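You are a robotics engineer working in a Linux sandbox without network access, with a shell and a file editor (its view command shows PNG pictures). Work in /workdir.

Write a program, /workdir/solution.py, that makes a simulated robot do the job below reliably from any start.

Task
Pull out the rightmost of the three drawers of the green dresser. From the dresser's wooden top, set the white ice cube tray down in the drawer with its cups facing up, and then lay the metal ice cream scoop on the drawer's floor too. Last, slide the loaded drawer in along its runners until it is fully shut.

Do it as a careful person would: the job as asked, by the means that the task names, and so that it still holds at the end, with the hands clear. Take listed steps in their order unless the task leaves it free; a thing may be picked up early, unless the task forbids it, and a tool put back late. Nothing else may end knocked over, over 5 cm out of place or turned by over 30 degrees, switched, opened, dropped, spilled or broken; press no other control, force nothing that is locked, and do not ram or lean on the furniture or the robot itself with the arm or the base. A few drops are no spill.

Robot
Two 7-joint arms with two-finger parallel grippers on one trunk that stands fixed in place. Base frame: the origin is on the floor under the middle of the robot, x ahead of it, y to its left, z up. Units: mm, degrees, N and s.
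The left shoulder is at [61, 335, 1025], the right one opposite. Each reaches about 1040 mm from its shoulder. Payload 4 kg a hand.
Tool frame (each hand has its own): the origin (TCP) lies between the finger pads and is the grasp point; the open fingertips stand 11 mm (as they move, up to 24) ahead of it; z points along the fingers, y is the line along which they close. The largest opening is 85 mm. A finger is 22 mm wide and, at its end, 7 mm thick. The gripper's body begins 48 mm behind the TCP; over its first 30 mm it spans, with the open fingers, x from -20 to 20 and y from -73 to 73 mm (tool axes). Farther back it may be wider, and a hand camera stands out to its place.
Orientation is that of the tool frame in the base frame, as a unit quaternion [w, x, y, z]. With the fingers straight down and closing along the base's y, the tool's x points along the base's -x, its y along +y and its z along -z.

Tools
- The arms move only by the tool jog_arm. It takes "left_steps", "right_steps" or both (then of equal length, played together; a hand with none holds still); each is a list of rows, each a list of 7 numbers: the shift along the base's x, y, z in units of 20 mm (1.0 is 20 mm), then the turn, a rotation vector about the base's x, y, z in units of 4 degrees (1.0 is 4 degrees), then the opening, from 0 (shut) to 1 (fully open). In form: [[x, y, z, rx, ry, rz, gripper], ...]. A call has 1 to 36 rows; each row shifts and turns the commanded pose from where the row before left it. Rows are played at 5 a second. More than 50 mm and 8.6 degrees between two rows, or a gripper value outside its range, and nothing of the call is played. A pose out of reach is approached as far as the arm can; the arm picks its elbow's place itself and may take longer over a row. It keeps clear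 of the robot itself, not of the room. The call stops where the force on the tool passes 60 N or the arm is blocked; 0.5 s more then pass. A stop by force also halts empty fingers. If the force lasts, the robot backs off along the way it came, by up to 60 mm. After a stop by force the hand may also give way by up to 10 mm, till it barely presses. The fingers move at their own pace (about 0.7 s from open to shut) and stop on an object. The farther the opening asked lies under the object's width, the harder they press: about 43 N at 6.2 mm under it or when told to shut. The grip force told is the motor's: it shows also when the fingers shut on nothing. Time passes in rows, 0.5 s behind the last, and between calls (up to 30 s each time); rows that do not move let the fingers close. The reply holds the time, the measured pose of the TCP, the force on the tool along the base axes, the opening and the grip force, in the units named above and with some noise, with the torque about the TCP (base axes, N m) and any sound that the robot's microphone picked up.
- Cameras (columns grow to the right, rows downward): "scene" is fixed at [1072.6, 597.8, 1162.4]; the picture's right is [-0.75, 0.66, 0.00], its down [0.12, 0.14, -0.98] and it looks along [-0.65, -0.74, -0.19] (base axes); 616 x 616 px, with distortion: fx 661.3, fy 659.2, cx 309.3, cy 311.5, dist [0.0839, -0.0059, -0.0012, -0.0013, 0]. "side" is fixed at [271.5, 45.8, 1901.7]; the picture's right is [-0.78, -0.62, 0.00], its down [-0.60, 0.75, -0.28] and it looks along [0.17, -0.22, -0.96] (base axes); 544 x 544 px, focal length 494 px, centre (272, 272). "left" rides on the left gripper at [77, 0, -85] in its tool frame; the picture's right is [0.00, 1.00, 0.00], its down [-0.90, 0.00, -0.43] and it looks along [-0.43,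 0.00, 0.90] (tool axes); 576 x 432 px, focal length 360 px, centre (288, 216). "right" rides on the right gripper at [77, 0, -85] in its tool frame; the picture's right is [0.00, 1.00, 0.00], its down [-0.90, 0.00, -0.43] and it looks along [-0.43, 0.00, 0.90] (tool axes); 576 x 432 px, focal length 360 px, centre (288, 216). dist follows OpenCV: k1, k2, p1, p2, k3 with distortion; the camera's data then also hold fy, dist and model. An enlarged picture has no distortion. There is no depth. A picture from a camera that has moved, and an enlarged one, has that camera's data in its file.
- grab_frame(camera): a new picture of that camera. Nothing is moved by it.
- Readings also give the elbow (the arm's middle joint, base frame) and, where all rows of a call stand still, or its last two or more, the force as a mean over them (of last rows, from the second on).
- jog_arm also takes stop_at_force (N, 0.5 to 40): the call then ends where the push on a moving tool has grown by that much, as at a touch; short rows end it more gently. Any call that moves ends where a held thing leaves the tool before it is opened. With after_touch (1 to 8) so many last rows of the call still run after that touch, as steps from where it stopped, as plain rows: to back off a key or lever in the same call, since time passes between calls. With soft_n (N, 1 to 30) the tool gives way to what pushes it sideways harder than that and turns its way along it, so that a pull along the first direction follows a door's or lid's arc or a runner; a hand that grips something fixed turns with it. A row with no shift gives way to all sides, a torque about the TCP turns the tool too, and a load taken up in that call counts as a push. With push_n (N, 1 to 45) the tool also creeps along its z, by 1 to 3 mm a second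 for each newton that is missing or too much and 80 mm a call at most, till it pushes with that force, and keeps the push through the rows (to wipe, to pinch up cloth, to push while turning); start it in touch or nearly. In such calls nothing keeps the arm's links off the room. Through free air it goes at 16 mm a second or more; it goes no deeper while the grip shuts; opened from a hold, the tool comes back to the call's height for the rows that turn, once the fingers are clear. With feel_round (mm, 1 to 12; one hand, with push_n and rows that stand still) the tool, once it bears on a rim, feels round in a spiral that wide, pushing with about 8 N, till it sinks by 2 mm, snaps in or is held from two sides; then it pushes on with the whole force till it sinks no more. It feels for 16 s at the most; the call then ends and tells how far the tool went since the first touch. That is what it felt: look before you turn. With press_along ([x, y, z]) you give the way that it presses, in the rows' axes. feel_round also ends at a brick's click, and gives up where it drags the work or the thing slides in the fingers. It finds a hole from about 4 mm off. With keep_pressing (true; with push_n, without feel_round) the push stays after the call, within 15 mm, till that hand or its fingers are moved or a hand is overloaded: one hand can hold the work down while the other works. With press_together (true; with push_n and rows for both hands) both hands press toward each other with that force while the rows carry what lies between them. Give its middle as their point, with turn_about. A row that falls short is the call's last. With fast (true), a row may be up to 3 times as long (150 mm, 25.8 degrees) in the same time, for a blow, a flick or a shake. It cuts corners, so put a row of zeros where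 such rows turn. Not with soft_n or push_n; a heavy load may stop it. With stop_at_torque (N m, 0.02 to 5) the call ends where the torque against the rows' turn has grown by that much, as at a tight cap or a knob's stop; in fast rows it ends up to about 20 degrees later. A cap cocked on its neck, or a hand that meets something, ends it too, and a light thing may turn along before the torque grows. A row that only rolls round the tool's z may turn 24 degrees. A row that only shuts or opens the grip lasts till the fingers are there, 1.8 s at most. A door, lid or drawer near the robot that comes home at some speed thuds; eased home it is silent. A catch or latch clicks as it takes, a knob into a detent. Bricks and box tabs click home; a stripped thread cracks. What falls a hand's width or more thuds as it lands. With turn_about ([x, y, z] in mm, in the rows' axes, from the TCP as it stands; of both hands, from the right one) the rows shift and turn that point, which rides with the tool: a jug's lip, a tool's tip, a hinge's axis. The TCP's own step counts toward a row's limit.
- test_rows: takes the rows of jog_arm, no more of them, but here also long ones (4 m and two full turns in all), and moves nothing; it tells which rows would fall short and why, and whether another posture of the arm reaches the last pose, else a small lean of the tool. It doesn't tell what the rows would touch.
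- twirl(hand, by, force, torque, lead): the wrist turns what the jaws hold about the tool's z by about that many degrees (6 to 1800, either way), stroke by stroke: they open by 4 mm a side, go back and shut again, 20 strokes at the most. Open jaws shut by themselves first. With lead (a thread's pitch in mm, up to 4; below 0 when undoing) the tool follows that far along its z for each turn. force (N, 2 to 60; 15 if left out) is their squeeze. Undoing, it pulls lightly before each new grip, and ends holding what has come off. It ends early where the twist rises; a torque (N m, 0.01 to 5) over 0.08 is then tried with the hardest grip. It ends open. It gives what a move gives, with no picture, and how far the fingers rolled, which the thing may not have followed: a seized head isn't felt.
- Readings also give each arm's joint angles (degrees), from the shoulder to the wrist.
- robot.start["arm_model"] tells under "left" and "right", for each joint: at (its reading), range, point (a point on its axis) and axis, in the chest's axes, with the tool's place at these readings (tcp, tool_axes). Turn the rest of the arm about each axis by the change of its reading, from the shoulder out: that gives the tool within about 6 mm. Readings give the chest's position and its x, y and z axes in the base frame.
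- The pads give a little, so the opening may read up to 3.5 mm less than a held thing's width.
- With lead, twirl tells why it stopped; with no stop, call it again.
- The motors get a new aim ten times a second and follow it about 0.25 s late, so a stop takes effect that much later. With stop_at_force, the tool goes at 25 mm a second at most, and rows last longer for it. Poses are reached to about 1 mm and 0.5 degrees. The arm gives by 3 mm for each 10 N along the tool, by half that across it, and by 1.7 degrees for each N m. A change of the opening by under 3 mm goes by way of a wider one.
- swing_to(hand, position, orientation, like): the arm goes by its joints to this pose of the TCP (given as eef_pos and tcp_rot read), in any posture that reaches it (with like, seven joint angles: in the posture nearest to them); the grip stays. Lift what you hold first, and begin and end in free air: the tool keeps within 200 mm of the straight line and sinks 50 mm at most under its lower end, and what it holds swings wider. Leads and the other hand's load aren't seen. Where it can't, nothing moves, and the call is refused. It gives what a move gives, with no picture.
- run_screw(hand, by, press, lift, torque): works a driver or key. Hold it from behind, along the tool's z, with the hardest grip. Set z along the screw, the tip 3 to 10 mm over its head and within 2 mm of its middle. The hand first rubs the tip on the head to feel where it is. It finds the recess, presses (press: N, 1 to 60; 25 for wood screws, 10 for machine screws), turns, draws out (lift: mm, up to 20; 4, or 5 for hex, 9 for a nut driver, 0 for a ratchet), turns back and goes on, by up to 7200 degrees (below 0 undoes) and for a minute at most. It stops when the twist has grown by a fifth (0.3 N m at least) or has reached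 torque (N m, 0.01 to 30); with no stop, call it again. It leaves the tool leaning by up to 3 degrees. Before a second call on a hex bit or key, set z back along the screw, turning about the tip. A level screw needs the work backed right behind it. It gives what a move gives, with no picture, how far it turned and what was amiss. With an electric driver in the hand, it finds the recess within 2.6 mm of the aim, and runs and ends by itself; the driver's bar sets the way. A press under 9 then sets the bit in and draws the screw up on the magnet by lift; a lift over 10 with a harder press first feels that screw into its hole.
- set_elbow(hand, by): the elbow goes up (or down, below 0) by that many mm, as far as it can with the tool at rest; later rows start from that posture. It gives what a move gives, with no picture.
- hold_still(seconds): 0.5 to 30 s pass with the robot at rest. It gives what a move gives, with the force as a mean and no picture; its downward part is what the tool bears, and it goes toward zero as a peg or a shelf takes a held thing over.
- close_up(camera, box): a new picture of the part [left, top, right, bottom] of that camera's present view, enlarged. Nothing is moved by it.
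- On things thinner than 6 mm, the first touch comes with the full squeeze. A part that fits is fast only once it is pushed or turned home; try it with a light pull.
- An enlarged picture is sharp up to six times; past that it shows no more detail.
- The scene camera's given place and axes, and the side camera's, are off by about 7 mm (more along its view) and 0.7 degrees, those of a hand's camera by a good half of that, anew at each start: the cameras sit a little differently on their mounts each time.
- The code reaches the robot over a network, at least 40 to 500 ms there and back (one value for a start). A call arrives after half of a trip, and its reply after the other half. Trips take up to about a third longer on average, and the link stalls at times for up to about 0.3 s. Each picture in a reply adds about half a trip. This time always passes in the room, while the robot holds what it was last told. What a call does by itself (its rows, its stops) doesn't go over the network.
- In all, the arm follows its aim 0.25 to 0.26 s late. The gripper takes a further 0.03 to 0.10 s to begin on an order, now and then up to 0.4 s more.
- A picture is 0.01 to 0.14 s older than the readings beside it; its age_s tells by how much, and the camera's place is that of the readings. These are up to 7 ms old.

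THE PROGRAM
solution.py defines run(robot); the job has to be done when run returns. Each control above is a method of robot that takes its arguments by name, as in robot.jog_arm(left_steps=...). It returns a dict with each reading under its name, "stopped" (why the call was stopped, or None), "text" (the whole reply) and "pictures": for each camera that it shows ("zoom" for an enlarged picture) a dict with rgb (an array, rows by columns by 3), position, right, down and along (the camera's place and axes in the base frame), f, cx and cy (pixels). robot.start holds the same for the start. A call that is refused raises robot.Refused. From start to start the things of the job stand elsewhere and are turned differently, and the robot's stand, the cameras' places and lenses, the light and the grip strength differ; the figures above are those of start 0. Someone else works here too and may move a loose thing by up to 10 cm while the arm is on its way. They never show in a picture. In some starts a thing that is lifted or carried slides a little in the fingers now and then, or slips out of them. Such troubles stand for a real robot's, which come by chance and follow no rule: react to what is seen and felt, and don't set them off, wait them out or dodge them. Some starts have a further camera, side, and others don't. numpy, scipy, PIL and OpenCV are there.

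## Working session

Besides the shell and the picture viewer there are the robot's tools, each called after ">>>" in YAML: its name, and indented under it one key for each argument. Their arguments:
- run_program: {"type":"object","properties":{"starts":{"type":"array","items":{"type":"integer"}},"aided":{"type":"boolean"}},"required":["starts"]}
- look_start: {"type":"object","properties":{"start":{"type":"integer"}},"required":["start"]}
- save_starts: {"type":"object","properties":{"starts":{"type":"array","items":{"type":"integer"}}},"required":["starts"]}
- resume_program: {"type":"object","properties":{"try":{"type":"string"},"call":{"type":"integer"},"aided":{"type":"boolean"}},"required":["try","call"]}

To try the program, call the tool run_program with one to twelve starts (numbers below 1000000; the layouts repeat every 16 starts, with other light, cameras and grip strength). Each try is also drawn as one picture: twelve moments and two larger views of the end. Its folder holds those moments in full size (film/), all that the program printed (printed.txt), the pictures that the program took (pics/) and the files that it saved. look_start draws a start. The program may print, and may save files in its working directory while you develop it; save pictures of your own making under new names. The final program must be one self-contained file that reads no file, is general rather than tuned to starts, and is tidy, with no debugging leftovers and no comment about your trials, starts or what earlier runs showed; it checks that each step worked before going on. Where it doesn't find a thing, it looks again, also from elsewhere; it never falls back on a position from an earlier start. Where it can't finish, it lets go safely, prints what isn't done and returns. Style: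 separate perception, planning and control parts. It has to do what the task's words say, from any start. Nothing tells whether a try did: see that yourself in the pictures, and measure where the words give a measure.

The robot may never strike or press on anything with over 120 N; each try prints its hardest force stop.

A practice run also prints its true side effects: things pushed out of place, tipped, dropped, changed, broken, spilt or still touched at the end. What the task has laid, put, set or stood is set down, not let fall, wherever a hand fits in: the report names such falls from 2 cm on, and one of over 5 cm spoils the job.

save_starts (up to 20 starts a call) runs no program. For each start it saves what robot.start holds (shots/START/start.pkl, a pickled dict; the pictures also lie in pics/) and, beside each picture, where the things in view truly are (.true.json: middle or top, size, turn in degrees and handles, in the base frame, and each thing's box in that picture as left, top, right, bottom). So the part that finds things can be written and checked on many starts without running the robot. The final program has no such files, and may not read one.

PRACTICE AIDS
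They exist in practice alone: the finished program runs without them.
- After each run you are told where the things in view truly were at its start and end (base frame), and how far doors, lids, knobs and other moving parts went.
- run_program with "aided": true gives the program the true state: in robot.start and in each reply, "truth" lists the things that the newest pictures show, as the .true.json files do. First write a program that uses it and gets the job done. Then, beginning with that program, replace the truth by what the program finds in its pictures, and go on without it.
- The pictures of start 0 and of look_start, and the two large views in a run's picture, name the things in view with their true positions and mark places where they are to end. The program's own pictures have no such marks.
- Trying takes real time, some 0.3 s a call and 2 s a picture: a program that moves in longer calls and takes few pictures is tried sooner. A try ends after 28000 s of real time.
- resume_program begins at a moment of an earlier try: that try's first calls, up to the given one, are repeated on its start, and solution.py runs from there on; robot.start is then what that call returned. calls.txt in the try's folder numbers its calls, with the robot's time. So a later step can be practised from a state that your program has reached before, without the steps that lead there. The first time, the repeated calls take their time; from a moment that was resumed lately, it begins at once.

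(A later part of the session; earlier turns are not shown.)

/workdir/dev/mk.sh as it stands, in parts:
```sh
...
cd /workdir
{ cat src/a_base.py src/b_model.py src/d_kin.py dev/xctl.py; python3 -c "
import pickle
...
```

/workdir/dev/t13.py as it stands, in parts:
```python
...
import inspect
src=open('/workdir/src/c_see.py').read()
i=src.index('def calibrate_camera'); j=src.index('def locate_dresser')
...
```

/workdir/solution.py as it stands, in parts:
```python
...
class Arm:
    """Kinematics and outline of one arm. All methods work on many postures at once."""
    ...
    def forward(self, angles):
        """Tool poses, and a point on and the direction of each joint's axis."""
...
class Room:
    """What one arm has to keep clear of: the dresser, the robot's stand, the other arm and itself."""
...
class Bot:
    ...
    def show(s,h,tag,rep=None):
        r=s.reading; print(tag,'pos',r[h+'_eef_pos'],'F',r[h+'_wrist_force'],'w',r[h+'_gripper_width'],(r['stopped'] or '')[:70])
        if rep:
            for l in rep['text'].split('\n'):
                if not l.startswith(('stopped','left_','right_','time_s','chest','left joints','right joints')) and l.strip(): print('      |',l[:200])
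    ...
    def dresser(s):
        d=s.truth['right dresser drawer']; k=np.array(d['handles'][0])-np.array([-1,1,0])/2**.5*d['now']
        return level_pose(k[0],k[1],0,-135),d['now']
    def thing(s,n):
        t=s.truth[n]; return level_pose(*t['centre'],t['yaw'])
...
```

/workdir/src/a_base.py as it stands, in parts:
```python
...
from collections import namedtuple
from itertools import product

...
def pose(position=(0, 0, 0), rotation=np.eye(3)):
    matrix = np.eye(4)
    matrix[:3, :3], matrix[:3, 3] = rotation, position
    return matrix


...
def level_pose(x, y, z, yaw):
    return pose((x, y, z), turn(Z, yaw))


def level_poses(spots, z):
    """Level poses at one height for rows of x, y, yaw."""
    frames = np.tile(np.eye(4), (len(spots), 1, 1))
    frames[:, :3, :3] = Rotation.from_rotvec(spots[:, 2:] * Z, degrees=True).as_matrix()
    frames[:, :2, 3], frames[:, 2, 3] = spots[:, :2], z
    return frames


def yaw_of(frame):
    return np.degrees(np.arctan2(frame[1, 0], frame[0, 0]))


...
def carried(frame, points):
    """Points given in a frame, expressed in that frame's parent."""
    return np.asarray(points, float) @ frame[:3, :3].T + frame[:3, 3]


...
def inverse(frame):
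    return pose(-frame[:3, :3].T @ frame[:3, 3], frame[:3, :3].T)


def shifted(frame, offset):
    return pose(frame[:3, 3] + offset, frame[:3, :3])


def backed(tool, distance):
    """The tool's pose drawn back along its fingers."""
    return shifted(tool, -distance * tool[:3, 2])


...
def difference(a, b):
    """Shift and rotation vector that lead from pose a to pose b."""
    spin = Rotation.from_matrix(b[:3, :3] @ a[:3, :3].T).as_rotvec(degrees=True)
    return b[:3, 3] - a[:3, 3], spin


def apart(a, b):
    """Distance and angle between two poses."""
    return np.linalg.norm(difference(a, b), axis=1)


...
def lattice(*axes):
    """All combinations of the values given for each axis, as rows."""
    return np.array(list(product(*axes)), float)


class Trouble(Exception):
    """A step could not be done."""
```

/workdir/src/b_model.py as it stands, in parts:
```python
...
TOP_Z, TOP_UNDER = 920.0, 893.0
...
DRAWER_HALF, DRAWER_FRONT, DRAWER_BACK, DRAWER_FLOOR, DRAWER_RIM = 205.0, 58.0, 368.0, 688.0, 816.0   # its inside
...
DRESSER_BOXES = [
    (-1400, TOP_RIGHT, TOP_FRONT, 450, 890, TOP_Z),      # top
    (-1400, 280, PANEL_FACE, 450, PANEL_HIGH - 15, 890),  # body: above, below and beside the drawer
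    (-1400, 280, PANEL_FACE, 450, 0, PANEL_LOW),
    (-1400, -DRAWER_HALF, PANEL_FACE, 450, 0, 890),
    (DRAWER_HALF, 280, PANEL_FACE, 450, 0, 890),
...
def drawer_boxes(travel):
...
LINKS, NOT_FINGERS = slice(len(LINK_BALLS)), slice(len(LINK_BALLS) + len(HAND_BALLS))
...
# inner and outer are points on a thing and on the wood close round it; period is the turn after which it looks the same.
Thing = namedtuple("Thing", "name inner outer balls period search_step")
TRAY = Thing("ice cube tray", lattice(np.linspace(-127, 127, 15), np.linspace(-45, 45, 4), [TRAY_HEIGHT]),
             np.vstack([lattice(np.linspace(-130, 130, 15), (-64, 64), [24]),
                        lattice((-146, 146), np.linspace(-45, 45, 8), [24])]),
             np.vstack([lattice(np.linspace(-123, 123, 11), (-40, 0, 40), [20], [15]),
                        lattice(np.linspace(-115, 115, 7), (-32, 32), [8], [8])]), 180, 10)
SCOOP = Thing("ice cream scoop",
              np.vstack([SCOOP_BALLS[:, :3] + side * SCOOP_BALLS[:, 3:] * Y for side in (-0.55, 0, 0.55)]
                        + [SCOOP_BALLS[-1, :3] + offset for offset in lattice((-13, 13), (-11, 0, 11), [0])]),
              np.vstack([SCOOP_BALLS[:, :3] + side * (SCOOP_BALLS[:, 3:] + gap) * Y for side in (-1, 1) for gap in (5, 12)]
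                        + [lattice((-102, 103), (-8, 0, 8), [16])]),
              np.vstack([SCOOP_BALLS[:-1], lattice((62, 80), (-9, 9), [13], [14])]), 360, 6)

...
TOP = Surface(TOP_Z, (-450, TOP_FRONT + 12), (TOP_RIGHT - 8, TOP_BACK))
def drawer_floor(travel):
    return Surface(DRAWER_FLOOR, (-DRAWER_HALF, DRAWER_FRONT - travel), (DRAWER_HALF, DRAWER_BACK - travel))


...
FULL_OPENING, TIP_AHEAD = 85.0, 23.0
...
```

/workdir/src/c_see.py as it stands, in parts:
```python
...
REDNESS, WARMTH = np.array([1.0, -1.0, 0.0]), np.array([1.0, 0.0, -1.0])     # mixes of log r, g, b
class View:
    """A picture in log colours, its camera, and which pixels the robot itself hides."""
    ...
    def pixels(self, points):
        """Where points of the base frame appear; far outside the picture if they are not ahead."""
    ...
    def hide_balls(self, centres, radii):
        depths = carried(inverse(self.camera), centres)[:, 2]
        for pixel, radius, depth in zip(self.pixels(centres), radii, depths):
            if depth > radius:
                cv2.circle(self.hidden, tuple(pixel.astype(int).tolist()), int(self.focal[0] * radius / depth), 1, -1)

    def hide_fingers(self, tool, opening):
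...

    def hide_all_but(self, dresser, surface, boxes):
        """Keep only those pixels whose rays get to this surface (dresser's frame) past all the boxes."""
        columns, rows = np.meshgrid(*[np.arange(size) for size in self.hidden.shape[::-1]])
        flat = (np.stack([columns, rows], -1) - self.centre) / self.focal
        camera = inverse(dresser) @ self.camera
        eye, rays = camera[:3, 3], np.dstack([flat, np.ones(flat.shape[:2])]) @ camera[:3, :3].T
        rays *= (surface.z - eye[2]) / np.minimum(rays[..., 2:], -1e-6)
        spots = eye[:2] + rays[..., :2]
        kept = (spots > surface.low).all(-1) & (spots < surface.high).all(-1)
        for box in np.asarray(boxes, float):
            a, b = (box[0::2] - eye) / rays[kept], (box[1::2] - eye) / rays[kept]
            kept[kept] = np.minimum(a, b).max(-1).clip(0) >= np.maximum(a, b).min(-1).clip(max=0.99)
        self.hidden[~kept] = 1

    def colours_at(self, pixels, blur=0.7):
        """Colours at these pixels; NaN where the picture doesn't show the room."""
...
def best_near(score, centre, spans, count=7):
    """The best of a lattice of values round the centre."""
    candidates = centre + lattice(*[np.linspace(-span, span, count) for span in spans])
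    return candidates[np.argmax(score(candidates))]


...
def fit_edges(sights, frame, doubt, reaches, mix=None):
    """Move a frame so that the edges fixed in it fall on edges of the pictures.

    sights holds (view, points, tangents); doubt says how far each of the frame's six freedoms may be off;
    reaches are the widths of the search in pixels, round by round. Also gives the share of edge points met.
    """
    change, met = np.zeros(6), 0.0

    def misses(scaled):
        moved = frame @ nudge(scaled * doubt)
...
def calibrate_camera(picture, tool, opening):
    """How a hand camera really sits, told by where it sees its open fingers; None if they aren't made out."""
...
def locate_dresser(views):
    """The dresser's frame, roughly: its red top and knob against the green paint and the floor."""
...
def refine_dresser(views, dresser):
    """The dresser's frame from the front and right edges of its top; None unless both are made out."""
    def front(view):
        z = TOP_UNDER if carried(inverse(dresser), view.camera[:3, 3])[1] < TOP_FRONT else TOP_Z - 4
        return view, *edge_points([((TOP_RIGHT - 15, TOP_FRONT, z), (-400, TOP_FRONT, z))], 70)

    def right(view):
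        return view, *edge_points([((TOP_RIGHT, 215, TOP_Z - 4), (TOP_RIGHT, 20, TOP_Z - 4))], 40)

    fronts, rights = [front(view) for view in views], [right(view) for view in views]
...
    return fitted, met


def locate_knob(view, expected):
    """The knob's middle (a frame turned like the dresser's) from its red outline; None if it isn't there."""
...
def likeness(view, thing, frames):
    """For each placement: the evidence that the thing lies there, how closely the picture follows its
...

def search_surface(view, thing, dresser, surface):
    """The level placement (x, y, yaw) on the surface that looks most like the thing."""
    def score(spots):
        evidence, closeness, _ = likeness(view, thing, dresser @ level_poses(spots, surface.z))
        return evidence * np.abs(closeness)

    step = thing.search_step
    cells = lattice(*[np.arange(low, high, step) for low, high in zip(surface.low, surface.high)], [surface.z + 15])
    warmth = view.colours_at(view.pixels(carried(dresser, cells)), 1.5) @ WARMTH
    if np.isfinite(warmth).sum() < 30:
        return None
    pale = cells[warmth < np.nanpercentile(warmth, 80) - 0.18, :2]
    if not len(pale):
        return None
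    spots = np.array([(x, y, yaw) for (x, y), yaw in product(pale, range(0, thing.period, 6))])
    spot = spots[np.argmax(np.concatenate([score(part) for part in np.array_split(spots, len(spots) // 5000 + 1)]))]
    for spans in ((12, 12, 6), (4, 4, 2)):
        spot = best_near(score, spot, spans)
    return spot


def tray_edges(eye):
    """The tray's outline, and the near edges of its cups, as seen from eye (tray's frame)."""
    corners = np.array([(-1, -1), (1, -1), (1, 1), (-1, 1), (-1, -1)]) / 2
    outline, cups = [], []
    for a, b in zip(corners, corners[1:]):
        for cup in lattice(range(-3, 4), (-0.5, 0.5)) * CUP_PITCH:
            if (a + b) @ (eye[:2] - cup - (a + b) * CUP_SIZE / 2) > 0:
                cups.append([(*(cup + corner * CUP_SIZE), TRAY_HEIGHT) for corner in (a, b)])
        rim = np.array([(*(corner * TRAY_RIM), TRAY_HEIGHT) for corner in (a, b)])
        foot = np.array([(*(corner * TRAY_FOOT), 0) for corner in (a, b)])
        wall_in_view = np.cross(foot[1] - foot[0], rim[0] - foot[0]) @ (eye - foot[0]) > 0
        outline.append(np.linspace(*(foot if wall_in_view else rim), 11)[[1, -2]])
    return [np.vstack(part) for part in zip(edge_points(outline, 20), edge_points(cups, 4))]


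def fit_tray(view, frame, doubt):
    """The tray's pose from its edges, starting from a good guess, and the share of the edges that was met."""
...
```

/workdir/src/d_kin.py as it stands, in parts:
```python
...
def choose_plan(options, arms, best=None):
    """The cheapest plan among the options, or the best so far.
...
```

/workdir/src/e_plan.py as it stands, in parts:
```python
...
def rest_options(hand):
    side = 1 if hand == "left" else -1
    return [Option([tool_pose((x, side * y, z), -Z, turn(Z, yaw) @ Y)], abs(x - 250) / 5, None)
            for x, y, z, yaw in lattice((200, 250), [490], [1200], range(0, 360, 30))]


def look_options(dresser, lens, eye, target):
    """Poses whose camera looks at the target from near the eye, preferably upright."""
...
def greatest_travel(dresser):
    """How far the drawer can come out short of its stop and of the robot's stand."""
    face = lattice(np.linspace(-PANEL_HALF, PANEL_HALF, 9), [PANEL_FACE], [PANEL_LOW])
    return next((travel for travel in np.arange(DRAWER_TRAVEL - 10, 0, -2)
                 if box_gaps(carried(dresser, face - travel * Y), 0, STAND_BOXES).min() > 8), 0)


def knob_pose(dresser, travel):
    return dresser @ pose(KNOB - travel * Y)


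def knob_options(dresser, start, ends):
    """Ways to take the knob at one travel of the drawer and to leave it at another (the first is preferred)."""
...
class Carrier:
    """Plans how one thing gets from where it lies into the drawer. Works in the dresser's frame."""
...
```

```bash
cd /workdir && python3 - <<'EOF'
p='src/c_see.py'; s=open(p).read()
s=s.replace('''    fitted, _ = fit_edges(fronts + rights, dresser, [30, 30, 0, 0, 0, 4], (32, 16, 6), WARMTH)
    met = [fit_edges(sights, fitted, np.zeros(6), [4], WARMTH)[1] for sights in (fronts, rights)]
    return fitted, met
''','''    fitted, _ = fit_edges(fronts + rights, dresser, [30, 30, 0, 0, 0, 4], (32, 16, 6), WARMTH)
    met = [fit_edges(sights, fitted, np.zeros(6), [4], WARMTH)[1] for sights in (fronts, rights)]
    return fitted if min(met) > 0.6 else None
''')
i=s.index("def search_surface"); j=s.index("def tray_edges")
s=s[:i]+'''def match(view, thing, frames):
    evidence, closeness, _ = likeness(view, thing, frames)
    return evidence * closeness ** 4


def search_surface(view, thing, dresser, surface):
    """The level pose on the surface at which the picture looks most like the thing; None if it is bare."""
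    def score(spots):
        return match(view, thing, dresser @ level_poses(spots, surface.z))

    cells = lattice(*[np.arange(*limits, thing.search_step) for limits in zip(surface.low, surface.high)], [surface.z + 15])
    warmth = view.colours_at(view.pixels(carried(dresser, cells)), 1.5) @ WARMTH
    seen = np.isfinite(warmth)
    pale = cells[seen][warmth[seen] < np.percentile(warmth[seen], 85) - 0.18, :2] if seen.any() else []
    if not len(pale):
        return None
    spots = np.array([(x, y, yaw) for (x, y), yaw in product(pale, range(0, thing.period, 6))])
    scores = np.concatenate([score(part) for part in np.array_split(spots, len(spots) // 5000 + 1)])
    spots = np.array([best_near(score, spot, (12, 6, 4)) for spot in spots[np.argsort(-scores)[:12]]])
    return dresser @ level_poses(best_near(score, spots[score(spots).argmax()], (6, 6, 2))[None], surface.z)[0]


'''+s[j:]
s+='''

def settle(view, thing, frame):
    """The level pose near this one that fits the picture best, and how closely it does."""
    if thing is TRAY:
        frame, met = fit_tray(view, frame, np.array([4, 4, 0, 0, 0, 2]))
    else:
        spot, met = np.zeros(3), 1
        for spans in ((12, 12, 6), (4, 3, 1.5)):
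            spot = best_near(lambda spots: match(view, thing, frame @ level_poses(spots, 0)), spot, spans)
        frame = frame @ level_poses(spot[None], 0)[0]
    return frame, likeness(view, thing, frame[None])[1][0] * (met > 0.6)


def find_thing(view, thing, dresser, surface, expected=None):
    """The thing's pose on the surface (dresser's frame), or None unless it is made out for sure.

    Where it is expected, a part of it in view will do.
    """
    frame = search_surface(view, thing, dresser, surface)
    if frame is None:
        return None
    frame, closeness = settle(view, thing, frame)
    if expected is not None:
        near, near_closeness = settle(view, thing, dresser @ expected)
        if near_closeness > max(0.7, closeness - 0.03):
            return inverse(dresser) @ near
    mistakes = np.array([(30, 0, 0), (-30, 0, 0), (0, 0, thing.period / 2)])
    share, rivals = likeness(view, thing, frame[None])[2][0], likeness(view, thing, frame @ level_poses(mistakes, 0))[1]
    return inverse(dresser) @ frame if closeness > max(0.75, rivals.max() + 0.03) and share > 0.55 else None
'''
open(p,'w').write(s)
p='src/b_model.py'; s=open(p).read()
s=s.replace('"name inner outer balls period search_step"','"name inner outer balls period search_step grip_widths"').replace("[8], [8])]), 180, 10)","[8], [8])]), 180, 10, (2, 12))").replace("[13], [14])]), 360, 6)","[13], [14])]), 360, 6, (14, 34))")
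open(p,'w').write(s)
EOF
cat > src/f_control.py <<'EOF'


# ================================================================================================
# Control
# ================================================================================================

class Hand:
    """One arm with its gripper and its camera."""

    def __init__(self, robot, readings, name):
        self.robot, self.readings, self.name = robot, readings, name
        self.arm = Arm(robot.start, name)
        self.aim, self.opening = self.tool, FULL_OPENING        # what it was last told
        self.trail = []                                         # where it has been since its last swing
        self.rest = None
        picture = robot.start["pictures"][name]
        self.mount = calibrate_camera(picture, self.tool, self.width)
        self.lens = inverse(self.tool) @ View(picture).camera

    @property
    def tool(self):
        w, x, y, z = self.readings[self.name + "_tcp_rot"]
        return pose(self.readings[self.name + "_eef_pos"], Rotation.from_quat([x, y, z, w]).as_matrix())

    @property
    def angles(self):
        return np.array(self.readings[self.name + "_joint angles"])

    @property
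    def width(self):
        return self.readings[self.name + "_gripper_width"]

    def balls(self, angles=None):
        centres, radii = self.arm.balls((self.angles if angles is None else angles)[None])
        return centres[0], radii

    def call(self, control, **arguments):
        """Use one of the robot's controls; tells whether it ran to its end."""
        try:
            self.readings.update(control(**arguments))
        except self.robot.Refused as refusal:
            raise Trouble(f"the {self.name} arm refused a move: {refusal}") from refusal
        return not self.readings["stopped"]

    def jog(self, rows, **how):
        rows = [[*map(float, row), self.opening / FULL_OPENING] for row in rows]
        return all(self.call(self.robot.jog_arm, **{self.name + "_steps": rows[first:first + 36]}, **how)
                   for first in range(0, len(rows), 36))

    def move(self, goal, touch=7.0, step=12.0, **how):
        """Go straight to the pose, but stop at a touch of so many N; tells whether it got there."""
        shift, spin = difference(self.aim, goal)
        count = int(max(apart(self.aim, goal) / [step, 4])) + 1
        self.trail.append(self.aim)
        ran = self.jog([np.r_[shift / 20, spin / 4] / count] * count, stop_at_force=touch, **how)
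        arrived = ran and (apart(self.tool, goal) < [3, 1.5]).all()
        self.aim = goal if arrived and "soft_n" not in how else self.tool
        return arrived

    def go(self, goal, **how):
        if not self.move(goal, **how) and (apart(self.tool, goal) > [4, 2]).any():
            raise Trouble(f"the {self.name} hand was held up")

    def grip(self, opening):
        self.opening = opening
        self.jog([np.zeros(6)])

    def swing(self, route):
        """Go through these postures, in stretches short enough to stay close to the way that was checked."""
        self.trail = []
        for posture in route:
            count = int(np.abs(posture - self.angles).max() / 60) + 1
            for stop in np.linspace(self.angles, posture, count + 1)[1:]:
                goal = self.arm.forward(stop[None])[0][0]
                x, y, z, w = Rotation.from_matrix(goal[:3, :3]).as_quat().tolist()
                ran = self.call(self.robot.swing_to, hand=self.name, position=goal[:3, 3].tolist(),
                                orientation=[w, x, y, z], like=stop.tolist())
                self.aim = goal if ran else self.tool
                if not ran or np.abs(self.angles - stop).max() > 15:
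                    raise Trouble(f"the {self.name} arm did not swing as planned")

    def picture(self):
        return self.robot.grab_frame(camera=self.name)["pictures"][self.name]

    def holds(self, thing):
        return thing.grip_widths[0] < self.width < thing.grip_widths[1]

    def lower(self, depth, touch=4.0):
        """Go down until something is felt; tells whether it was."""
        return not self.move(shifted(self.aim, -depth * Z), touch, step=4)

    def withdraw(self):
        """Take the empty hand up from where it let go, out of the drawer the way it came, and clear of the top."""
        trail, self.trail = self.trail, []
        self.move(shifted(self.aim, 36 * Z))
        for place in reversed(trail):
            if self.aim[2, 3] < TOP_Z + 40 and place[2, 3] > self.aim[2, 3] - 3:
                self.move(place)
        rise = TOP_Z + 130 - self.aim[2, 3]
        if rise > 0:
            self.move(backed(self.aim, min(rise, 80)))
        self.grip(FULL_OPENING)
EOF
cat > src/g_job.py <<'EOF'


# ================================================================================================
# The job
# ================================================================================================

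# Eyes and targets from which the camera searches the top (dresser's frame).
TOP_LOOKOUTS = [((-70, -60, 1400), (-70, 130, TOP_Z)), ((80, -20, 1270), (80, 190, TOP_Z)),
                ((-240, -40, 1270), (-260, 150, TOP_Z)), ((-60, 60, 1220), (-80, 280, TOP_Z))]


def drawer_lookouts(travel):
    return [((x, DRAWER_FRONT + 40 - travel, z), (x / 2, DRAWER_FRONT + 90 - travel, DRAWER_FLOOR))
            for x, z in ((0, 1130), (-130, 1060), (130, 1060))]


class Job:
    """The steps of the task, and what is known about the room so far."""

    def __init__(self, robot):
        self.robot, self.readings = robot, dict(robot.start)
        self.hands = {name: Hand(robot, self.readings, name) for name in ("left", "right")}
        self.dresser, self.travel = None, 0.0
        self.places = {}        # the things' poses in the dresser's frame, by name
        self.active = None      # the hand that is away from its rest

    # ---- getting about

    def other(self, hand):
        return self.hands["right" if hand.name == "left" else "left"]

    def arms(self, path_travel=None):
        """What the planner needs of each arm, given that the other one is at rest."""
        travels = (self.travel if path_travel is None else path_travel, self.travel)
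        return {name: (hand.angles, *[Room(hand.arm, self.dresser, travel, self.other(hand).balls(self.other(hand).rest))
                                      for travel in travels]) for name, hand in self.hands.items()}

    def park(self, hand):
        room = Room(hand.arm, self.dresser, self.travel, self.other(hand).balls())
        plan = choose_plan(rest_options(hand.name), {hand.name: (hand.angles, room, room)})
        if plan is None:
            raise Trouble(f"no way back to rest for the {hand.name} arm")
        hand.swing(plan.route)
        hand.rest, self.active = hand.angles, None

    def begin(self, plan, purpose):
        """Swing the plan's hand to where its path begins."""
        if plan is None:
            raise Trouble(f"no safe way to {purpose}")
        hand = self.hands[plan.hand]
        if self.active not in (None, hand):
            self.park(self.active)
        self.active = hand
        hand.swing(plan.route)
        return hand

    # ---- looking

    def view(self, camera, picture):
        """A picture, with the robot's own parts blanked out."""
        own = self.hands.get(camera)
        view = View(picture, own.mount) if own and own.mount is not None else View(picture)
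        for hand in self.hands.values():
            part = slice(LINKS.stop - 1) if hand is own else slice(None)
            view.hide_balls(*[values[part] for values in hand.balls()])
        if own:
            view.hide_fingers(own.tool, own.width)
        return view

    def look_from(self, eye, target):
        options = look_options(self.dresser, self.hands["right"].lens, eye, target)
        hand = self.begin(choose_plan(options, self.arms()), "look round")
        return self.view(hand.name, hand.picture())

    def spot(self, view, thing, surface, expected=None):
        """Look for a thing in one view, and note where it is."""
        view = view.of_surface(self.dresser, surface, DRESSER_BOXES + drawer_boxes(self.travel))
        if thing is SCOOP and TRAY.name in self.places:
            view.hide_balls(carried(self.dresser @ self.places[TRAY.name], TRAY.balls[:, :3]), TRAY.balls[:, 3] + 4)
        place = find_thing(view, thing, self.dresser, surface, expected)
        if place is not None:
            self.places[thing.name] = place
        return place

    def find(self, thing):
        """Search the top and then the drawer, first from where the hand is."""
        surfaces = (TOP, drawer_floor(self.travel))
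        lookouts = [TOP_LOOKOUTS[0], drawer_lookouts(self.travel)[0], *TOP_LOOKOUTS[1:], *drawer_lookouts(self.travel)[1:]]
        for lookout in ([None] if thing.name in self.places and self.active else []) + lookouts:
            view = self.look_from(*lookout) if lookout else self.view(self.active.name, self.active.picture())
            for surface in surfaces:
                if self.spot(view, thing, surface) is not None:
                    if thing is TRAY:
                        self.spot(view, SCOOP, TOP)
                    return self.places[thing.name]
        raise Trouble(f"the {thing.name} is nowhere to be seen")

    def confirm(self, hand, thing, expected):
        """The thing's pose as the hand sees it now, if that is about as expected."""
        surface = TOP if expected[2, 3] > DRAWER_RIM else drawer_floor(self.travel)
        place = self.spot(self.view(hand.name, hand.picture()), thing, surface, expected)
        if place is None or (apart(place, expected) > [25, 10]).any():
            raise Trouble(f"the {thing.name} is not where it was")
        return place

    def see_knob(self, hand):
        """The knob's pose as the hand sees it now, which also tells how far the drawer is out."""
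        knob = locate_knob(self.view(hand.name, hand.picture()), knob_pose(self.dresser, self.travel))
        if knob is None:
            raise Trouble("the drawer's knob is not in sight")
        self.travel = -carried(inverse(self.dresser), knob[:3, 3])[1]
        return knob

    # ---- the steps

    def get_ready(self):
        """Find the dresser, take both arms to their rests and make sure of the cameras."""
        sharp = None
        if self.dresser is None:
            views = {camera: self.view(camera, self.robot.start["pictures"][camera]) for camera in ("left", "right", "scene")}
            rough = locate_dresser(views.values())
            sharp = refine_dresser([views[name] for name, hand in self.hands.items() if hand.mount is not None], rough)
            self.dresser = rough if sharp is None else sharp
        for hand in self.hands.values():
            if hand.rest is None:
                self.park(hand)
        for hand in self.hands.values():
            if hand.mount is None:
                hand.grip(FULL_OPENING)
                hand.mount = calibrate_camera(hand.picture(), hand.tool, hand.width)
            if hand.mount is None:
                raise Trouble(f"the {hand.name} camera does not make out its fingers")
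        for x, y in ((100, -160), (40, -60), (180, -100)):
            if sharp is None:
                sharp = refine_dresser([self.look_from((x, y, 1350), (x, 0, TOP_Z))], self.dresser)
        if sharp is None:
            raise Trouble("the edges of the dresser's top are not made out")
        self.dresser = sharp

    def slide_drawer(self, ends, touch):
        """Take the knob and slide the drawer to one of these travels; tells whether it met a stop on the way."""
        plan = choose_plan(knob_options(self.dresser, self.travel, ends), self.arms(0))
        hand = self.begin(plan, "reach the knob")
        grip, end = plan.option.detail
        taken = self.see_knob(hand) @ grip
        try:
            hand.go(backed(taken, 40))
            hand.go(taken)
            hand.grip(0)
            if not 35 < hand.width < 52:
                raise Trouble("the fingers missed the knob")
            inwards = self.dresser[:3, 1]
            hand.move(shifted(hand.aim, (self.travel - end) * inwards), touch, step=8, soft_n=8)
            stopped = bool(self.readings["stopped"])
            self.travel -= (hand.tool - taken)[:3, 3] @ inwards
        finally:
            hand.grip(FULL_OPENING)
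            hand.move(backed(hand.aim, KNOB_STANDOFF))
        self.see_knob(hand)
        return stopped

    def open_drawer(self):
        wanted = greatest_travel(self.dresser)
        self.slide_drawer([wanted, wanted - 8], touch=25)
        if self.travel < wanted - 14:
            raise Trouble("the drawer did not come out far enough")

    def shut_drawer(self):
        if not self.slide_drawer([-8], touch=18) or self.travel > 4:
            raise Trouble("the drawer is not fully shut")

    def pick_up(self, hand, thing, plan):
        """Home in on the thing with two looks, and grip it."""
        grasp = plan.option.detail.grasp
        place = plan.option.detail.start
        hand.go(plan.option.path[1])
        for _ in range(2):
            place = self.confirm(hand, thing, place)
            hand.opening = grasp.opening
            hand.go(self.dresser @ place @ shifted(grasp.tool, -34 * grasp.approach))
        hand.go(self.dresser @ place @ grasp.tool, touch=4, step=4)
        hand.grip(0)
        if not hand.holds(thing):
            raise Trouble(f"the fingers missed the {thing.name}")
        return place

    def carry(self, hand, thing, grasp, frames):
        """Take the held thing through these poses, and down on to the last one."""
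        for frame in frames[:-1]:
            arrived = hand.move(self.dresser @ frame @ grasp.tool)
            self.places[thing.name] = frame
            if not hand.holds(thing):
                raise Trouble(f"the {thing.name} slipped out of the fingers")
            if not arrived:
                raise Trouble(f"the {thing.name} was held up on its way")
        height = (frames[-1] @ grasp.tool)[2, 3]
        for touch in (4, 12):
            hand.lower(hand.aim[2, 3] - height + 8, touch)
            if not hand.holds(thing):
                raise Trouble(f"the {thing.name} slipped out of the fingers")
            if hand.tool[2, 3] < height + 5:
                return
        raise Trouble(f"the {thing.name} did not get down to the wood")

    def shift(self, thing):
        """Move the thing once, into the drawer if it can be done; tells whether it was set down there."""
        start = self.find(thing)
        obstacles = [(carried(self.places[other.name], other.balls[:, :3]), other.balls[:, 3])
                     for other in (TRAY, SCOOP) if other is not thing and other.name in self.places]
        plan = Carrier(thing, start, self.travel, obstacles).plan(self.dresser, self.arms())
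        hand = self.begin(plan, f"move the {thing.name}")
        grasp, _, frames, stowed = plan.option.detail
        try:
            place = self.pick_up(hand, thing, plan)
            taken = len(hand.trail)
            try:
                self.carry(hand, thing, grasp, [shifted(place, LIFT * Z), *frames[1:]])
            except Trouble:
                if hand.holds(thing):
                    for tool in hand.trail[:taken:-1]:
                        hand.move(tool, touch=12)
                    hand.lower(hand.aim[2, 3] - DRAWER_FLOOR)
                raise
        finally:
            if hand.opening < FULL_OPENING:
                hand.grip(grasp.opening)
                hand.withdraw()
        self.places[thing.name] = frames[-1]
        return stowed

    def put_away(self, thing):
        if not self.shift(thing) and not self.shift(thing):
            raise Trouble(f"the {thing.name} cannot be carried into the drawer from where it lies")
        expected, floor = self.places[thing.name], drawer_floor(self.travel)
        for lookout in [None, *drawer_lookouts(self.travel)]:
            view = self.look_from(*lookout) if lookout else self.view(self.active.name, self.active.picture())
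            if self.spot(view, thing, floor, expected) is not None:
                return
        raise Trouble(f"the {thing.name} is not seen lying in the drawer")

    def clear_hands(self):
        if self.active:
            self.park(self.active)


def attempt(step, tries):
    """Do a step, afresh each time it meets with trouble; tells whether it was done."""
    for _ in range(tries):
        try:
            step()
            return True
        except Trouble as trouble:
            print("Trouble:", trouble)
    return False


def run(robot):
    job = Job(robot)
    steps = [("find the dresser", job.get_ready, 2),
             ("pull out the drawer", job.open_drawer, 3),
             ("set the ice cube tray down in the drawer", lambda: job.put_away(TRAY), 8),
             ("lay the ice cream scoop in the drawer", lambda: job.put_away(SCOOP), 8),
             ("shut the drawer", job.shut_drawer, 3)]
    while steps and attempt(*steps[0][1:]):
        steps.pop(0)
    attempt(job.clear_hands, 2)
    print("Not done: " + "; ".join(name for name, _, _ in steps) if steps else "The job is done.")
EOF
python3 - <<'EOF'
p='/workdir/src/c_see.py'; s=open(p).read()
s=s.replace('''    def hide_all_but(self, dresser, surface, boxes):
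        """Keep only those pixels whose rays get to this surface (dresser's frame) past all the boxes."""''','''    def of_surface(self, dresser, surface, boxes):
        """This view with only those pixels whose rays get to the surface (dresser's frame) past all the boxes."""''')
s=s.replace('''        self.hidden[~kept] = 1
''','''        view = copy(self)
        view.hidden = self.hidden | ~kept
        return view
''')
s=s.replace('''    fronts, rights = [front''','''    if not views:
        return None
    fronts, rights = [front''')
open(p,'w').write(s)
p='/workdir/src/a_base.py'; s=open(p).read()
s=s.replace("from itertools","from copy import copy\nfrom itertools")
open(p,'w').write(s)
EOF
cat > dev/trace.py <<'EOF'


# ---- development tracing (not part of the final program)
import pickle, time, traceback
np.set_printoptions(precision=1, suppress=True, linewidth=200)
_J = {}
def _D(T):
    j = _J.get('job'); T = inverse(j.dresser) @ T if j and j.dresser is not None else T
    return T[:3, 3]
def _sp(f): return None if f is None else np.r_[f[:3, 3], yaw_of(f)]
def _truth(rep):
    for t in rep.get('truth') or []:
        if t['name'].startswith('ice') and _J.get('job') and _J['job'].dresser is not None:
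            print('         truth', t['name'][-5:], _sp(inverse(_J['job'].dresser) @ level_pose(*t['centre'][:2], t['foot_top_z'][0], t['yaw'])), 'tilt', t['tilt'])
        if 'now' in t: print('         truth drawer', t['now'], end=';')
class _Proxy:
    def __init__(s, r): s.r = r; s.n = 0; s.start = r.start; s.Refused = r.Refused; s.last = None
    def __getattr__(s, name):
        def f(**k):
            s.n += 1; rep = getattr(s.r, name)(**k); s.last = rep
            if name == 'grab_frame':
                j = _J['job']; h = j.hands.get(k['camera'])
                print('  [%d] picture' % s.n, k['camera'], (inverse(h.tool) @ View(rep['pictures'][h.name]).camera)[:3, 3] if h else ''); _truth(rep)
                pickle.dump(dict(readings={a: b for a, b in j.readings.items() if a not in ('pictures', 'text')}, camera=k['camera'], picture=rep['pictures'][k['camera']],
                                 mount=h.mount if h else None, dresser=j.dresser, travel=j.travel, places=dict(j.places), truth=rep.get('truth')), open('look%03d.pkl' % s.n, 'wb'))
            return rep
        return f
def _wrap(cls, name, show):
    old = getattr(cls, name) if isinstance(cls, type) else cls[name]
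    def new(*a, **k):
        t0 = time.process_time(); r = old(*a, **k); text = show(r, *a, **k)
        if text: print(text + (' (cpu %.0f)' % (time.process_time() - t0) if time.process_time() - t0 > 2 else ''))
        return r
    if isinstance(cls, type): setattr(cls, name, new)
    else: cls[name] = new
def _state(h):
    r = h.readings; extra = [l[:130] for l in r['text'].split('\n') if l.strip() and not l.startswith(('left_', 'right_', 'time_s', 'chest', 'left joints', 'right joints'))]
    return '  [%d] t%.0f %s %s F%s w%.1f %s' % (h.robot.n, r['time_s'], h.name[0], _D(h.tool), np.array(r[h.name + '_wrist_force']), h.width, ' | '.join(extra))
_wrap(Hand, 'move', lambda r, h, goal, *a, **k: _state(h) + ' move %s off%s' % ('ok' if r else 'SHORT', apart(h.tool, goal)))
_wrap(Hand, 'grip', lambda r, h, o: _state(h) + ' grip %d' % o)
_wrap(Hand, 'swing', lambda r, h, route: _state(h) + ' swing x%d dq %.1f' % (len(route), np.abs(h.angles - route[-1]).max()))
_wrap(Job, 'spot', lambda r, j, v, th, su, e=None: '      spot %s z%d -> %s%s' % (th.name[-5:], su.z, _sp(r), '' if e is None else ' exp %s' % _sp(e)))
_wrap(Job, 'see_knob', lambda r, j, h: '      knob %s' % _D(r))
_wrap(Job, 'get_ready', lambda r, j: '      dresser %s' % _sp(j.dresser))
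def _desc(p, *a):
    if p is None: return '      PLAN none'
    t = p.option.detail; g = t.grasp; f = t.frames
    return '      PLAN %s cost %.0f %s g%.0f tcp%s lean%s closing %s entry%s goal%s' % (p.hand, p.cost, 'DRAWER' if t.stowed else 'stage', g.cost, g.tool[:2, 3].round(), np.degrees(np.arcsin(g.tool[:2, 2])).round(), 'xy'[np.abs(g.tool[:2, 1]).argmax()], _sp(f[3]), _sp(f[-1]))
_wrap(Carrier, 'plan', _desc)
_wrap(globals(), 'settle', lambda r, v, th, f: '         settle %s %s close %.2f share %.2f' % (th.name[-5:], _sp(inverse(_J['job'].dresser) @ r[0]), r[1], likeness(v, th, r[0][None])[2][0]))
_wrap(globals(), 'fit_tray', lambda r, *a: '         met %.2f' % r[1] if r[1] < .85 else '')
_init = Job.__init__
def _init2(s, robot): _J['job'] = s; s.dresser = None; _init(s, robot)
Job.__init__ = _init2
_run = run
def run(robot):
    pickle.dump({k: robot.start[k] for k in ('arm_model', 'chest position', 'chest axes')}, open('model.pkl', 'wb'))
    try: _run(_Proxy(robot))
    except Exception: traceback.print_exc(file=__import__('sys').stdout)
EOF
cat > dev/build.sh <<'EOF'
#!/bin/bash
cd /workdir
cat src/[a-g]_*.py > solution.py
[ "$1" = trace ] && cat dev/trace.py >> solution.py
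python3 -c "import ast;ast.parse(open('solution.py').read())" && wc -l solution.py
EOF
chmod +x dev/build.sh; dev/build.sh trace; python3 -c "import pyflakes" 2>&1; python3 -c "exec(open('solution.py').read())"
```

```text
1346 solution.py
Traceback (most recent call last):
  File "<string>", line 1, in <module>
    import pyflakes
ModuleNotFoundError: No module named 'pyflakes'
```

>>> run_program:
  starts: [0]
  aided: true

```text
start 0: the program ran to its end; ended at 33 s after 12 calls; force stops 0; side effects: none; picture: runs/010_start0/film.png
truly, at the start (base frame, mm): right dresser drawer middle [653.0, -285.0, 736.0], slid to 0.0 (shut 0.0, open 280.0); ice cube tray middle [565.0, -425.0, 936.0], turned 133.0 degrees; ice cream scoop middle [721.0, -211.0, 933.0], turned 75.0 degrees; honey jar middle [704.0, -491.0, 1307.0], turned -135.0 degrees; lid middle [704.0, -491.0, 1351.0], turned -135.0 degrees
truly, at the end (base frame, mm): right dresser drawer middle [653.0, -285.0, 736.0], slid to 0.0 (shut 0.0, open 280.0); ice cube tray middle [565.0, -425.0, 936.0], turned 133.0 degrees; ice cream scoop middle [721.0, -211.0, 933.0], turned 75.0 degrees
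truly, parts that move: right dresser drawer slides from 0 (shut) to 280 (open) mm: 0 at the start, 0 to 0 on the way, 0 at the end; right dresser door turns from 0 (shut) to 100 (open) degrees: 0 at the start, 0 to 0 on the way, 0 at the end
  [2] t8 l [-268.  -681.7 1199.8] F[0.7 0.1 0.1] w85.1  swing x1 dq 0.3
  [3] t11 r [ 429.1    8.  1199.8] F[-1.1  0.1  0.3] w85.5  swing x1 dq 1.3
      dresser [ 546.  -180.1    0.  -134.7] (cpu 3)
  [5] t19 l [-51.7 -52.8 773.2] F[-0.2 -0.1  0.9] w85.1  swing x1 dq 1.9
  [6] picture left [ 76.   -0.6 -83.8]
         truth drawer 0.0;         truth  tray [160.8 185.7 920.  -92.3] tilt 0
         truth scoop [-101.1  146.2  920.  -150.3] tilt 0
         truth drawer 0.0;Trouble: the drawer's knob is not in sight
  [7] t22 l [-51.9 -52.8 773.4] F[ 0.8 -0.7 -0.6] w85.1  swing x1 dq 1.9
  [8] picture left [ 76.   -0.8 -83.6]
         truth drawer 0.0;         truth  tray [160.8 185.7 920.  -92.3] tilt 0
         truth scoop [-101.1  146.2  920.  -150.3] tilt 0
         truth drawer 0.0;Trouble: the drawer's knob is not in sight
  [9] t24 l [-51.9 -52.8 773.4] F[-1.1 -0.3  0.5] w85.1  swing x1 dq 1.9
  [10] picture left [ 75.9  -0.9 -83.6]
         truth drawer 0.0;         truth  tray [160.8 185.7 920.  -92.3] tilt 0
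         truth scoop [-101.1  146.2  920.  -150.3] tilt 0
         truth drawer 0.0;Trouble: the drawer's knob is not in sight
  [12] t33 l [-268.5 -682.1 1200. ] F[0.1 0.1 0.3] w85.1  swing x1 dq 0.9
Not done: pull out the drawer; set the ice cube tray down in the drawer; lay the ice cream scoop in the drawer; shut the drawer
```

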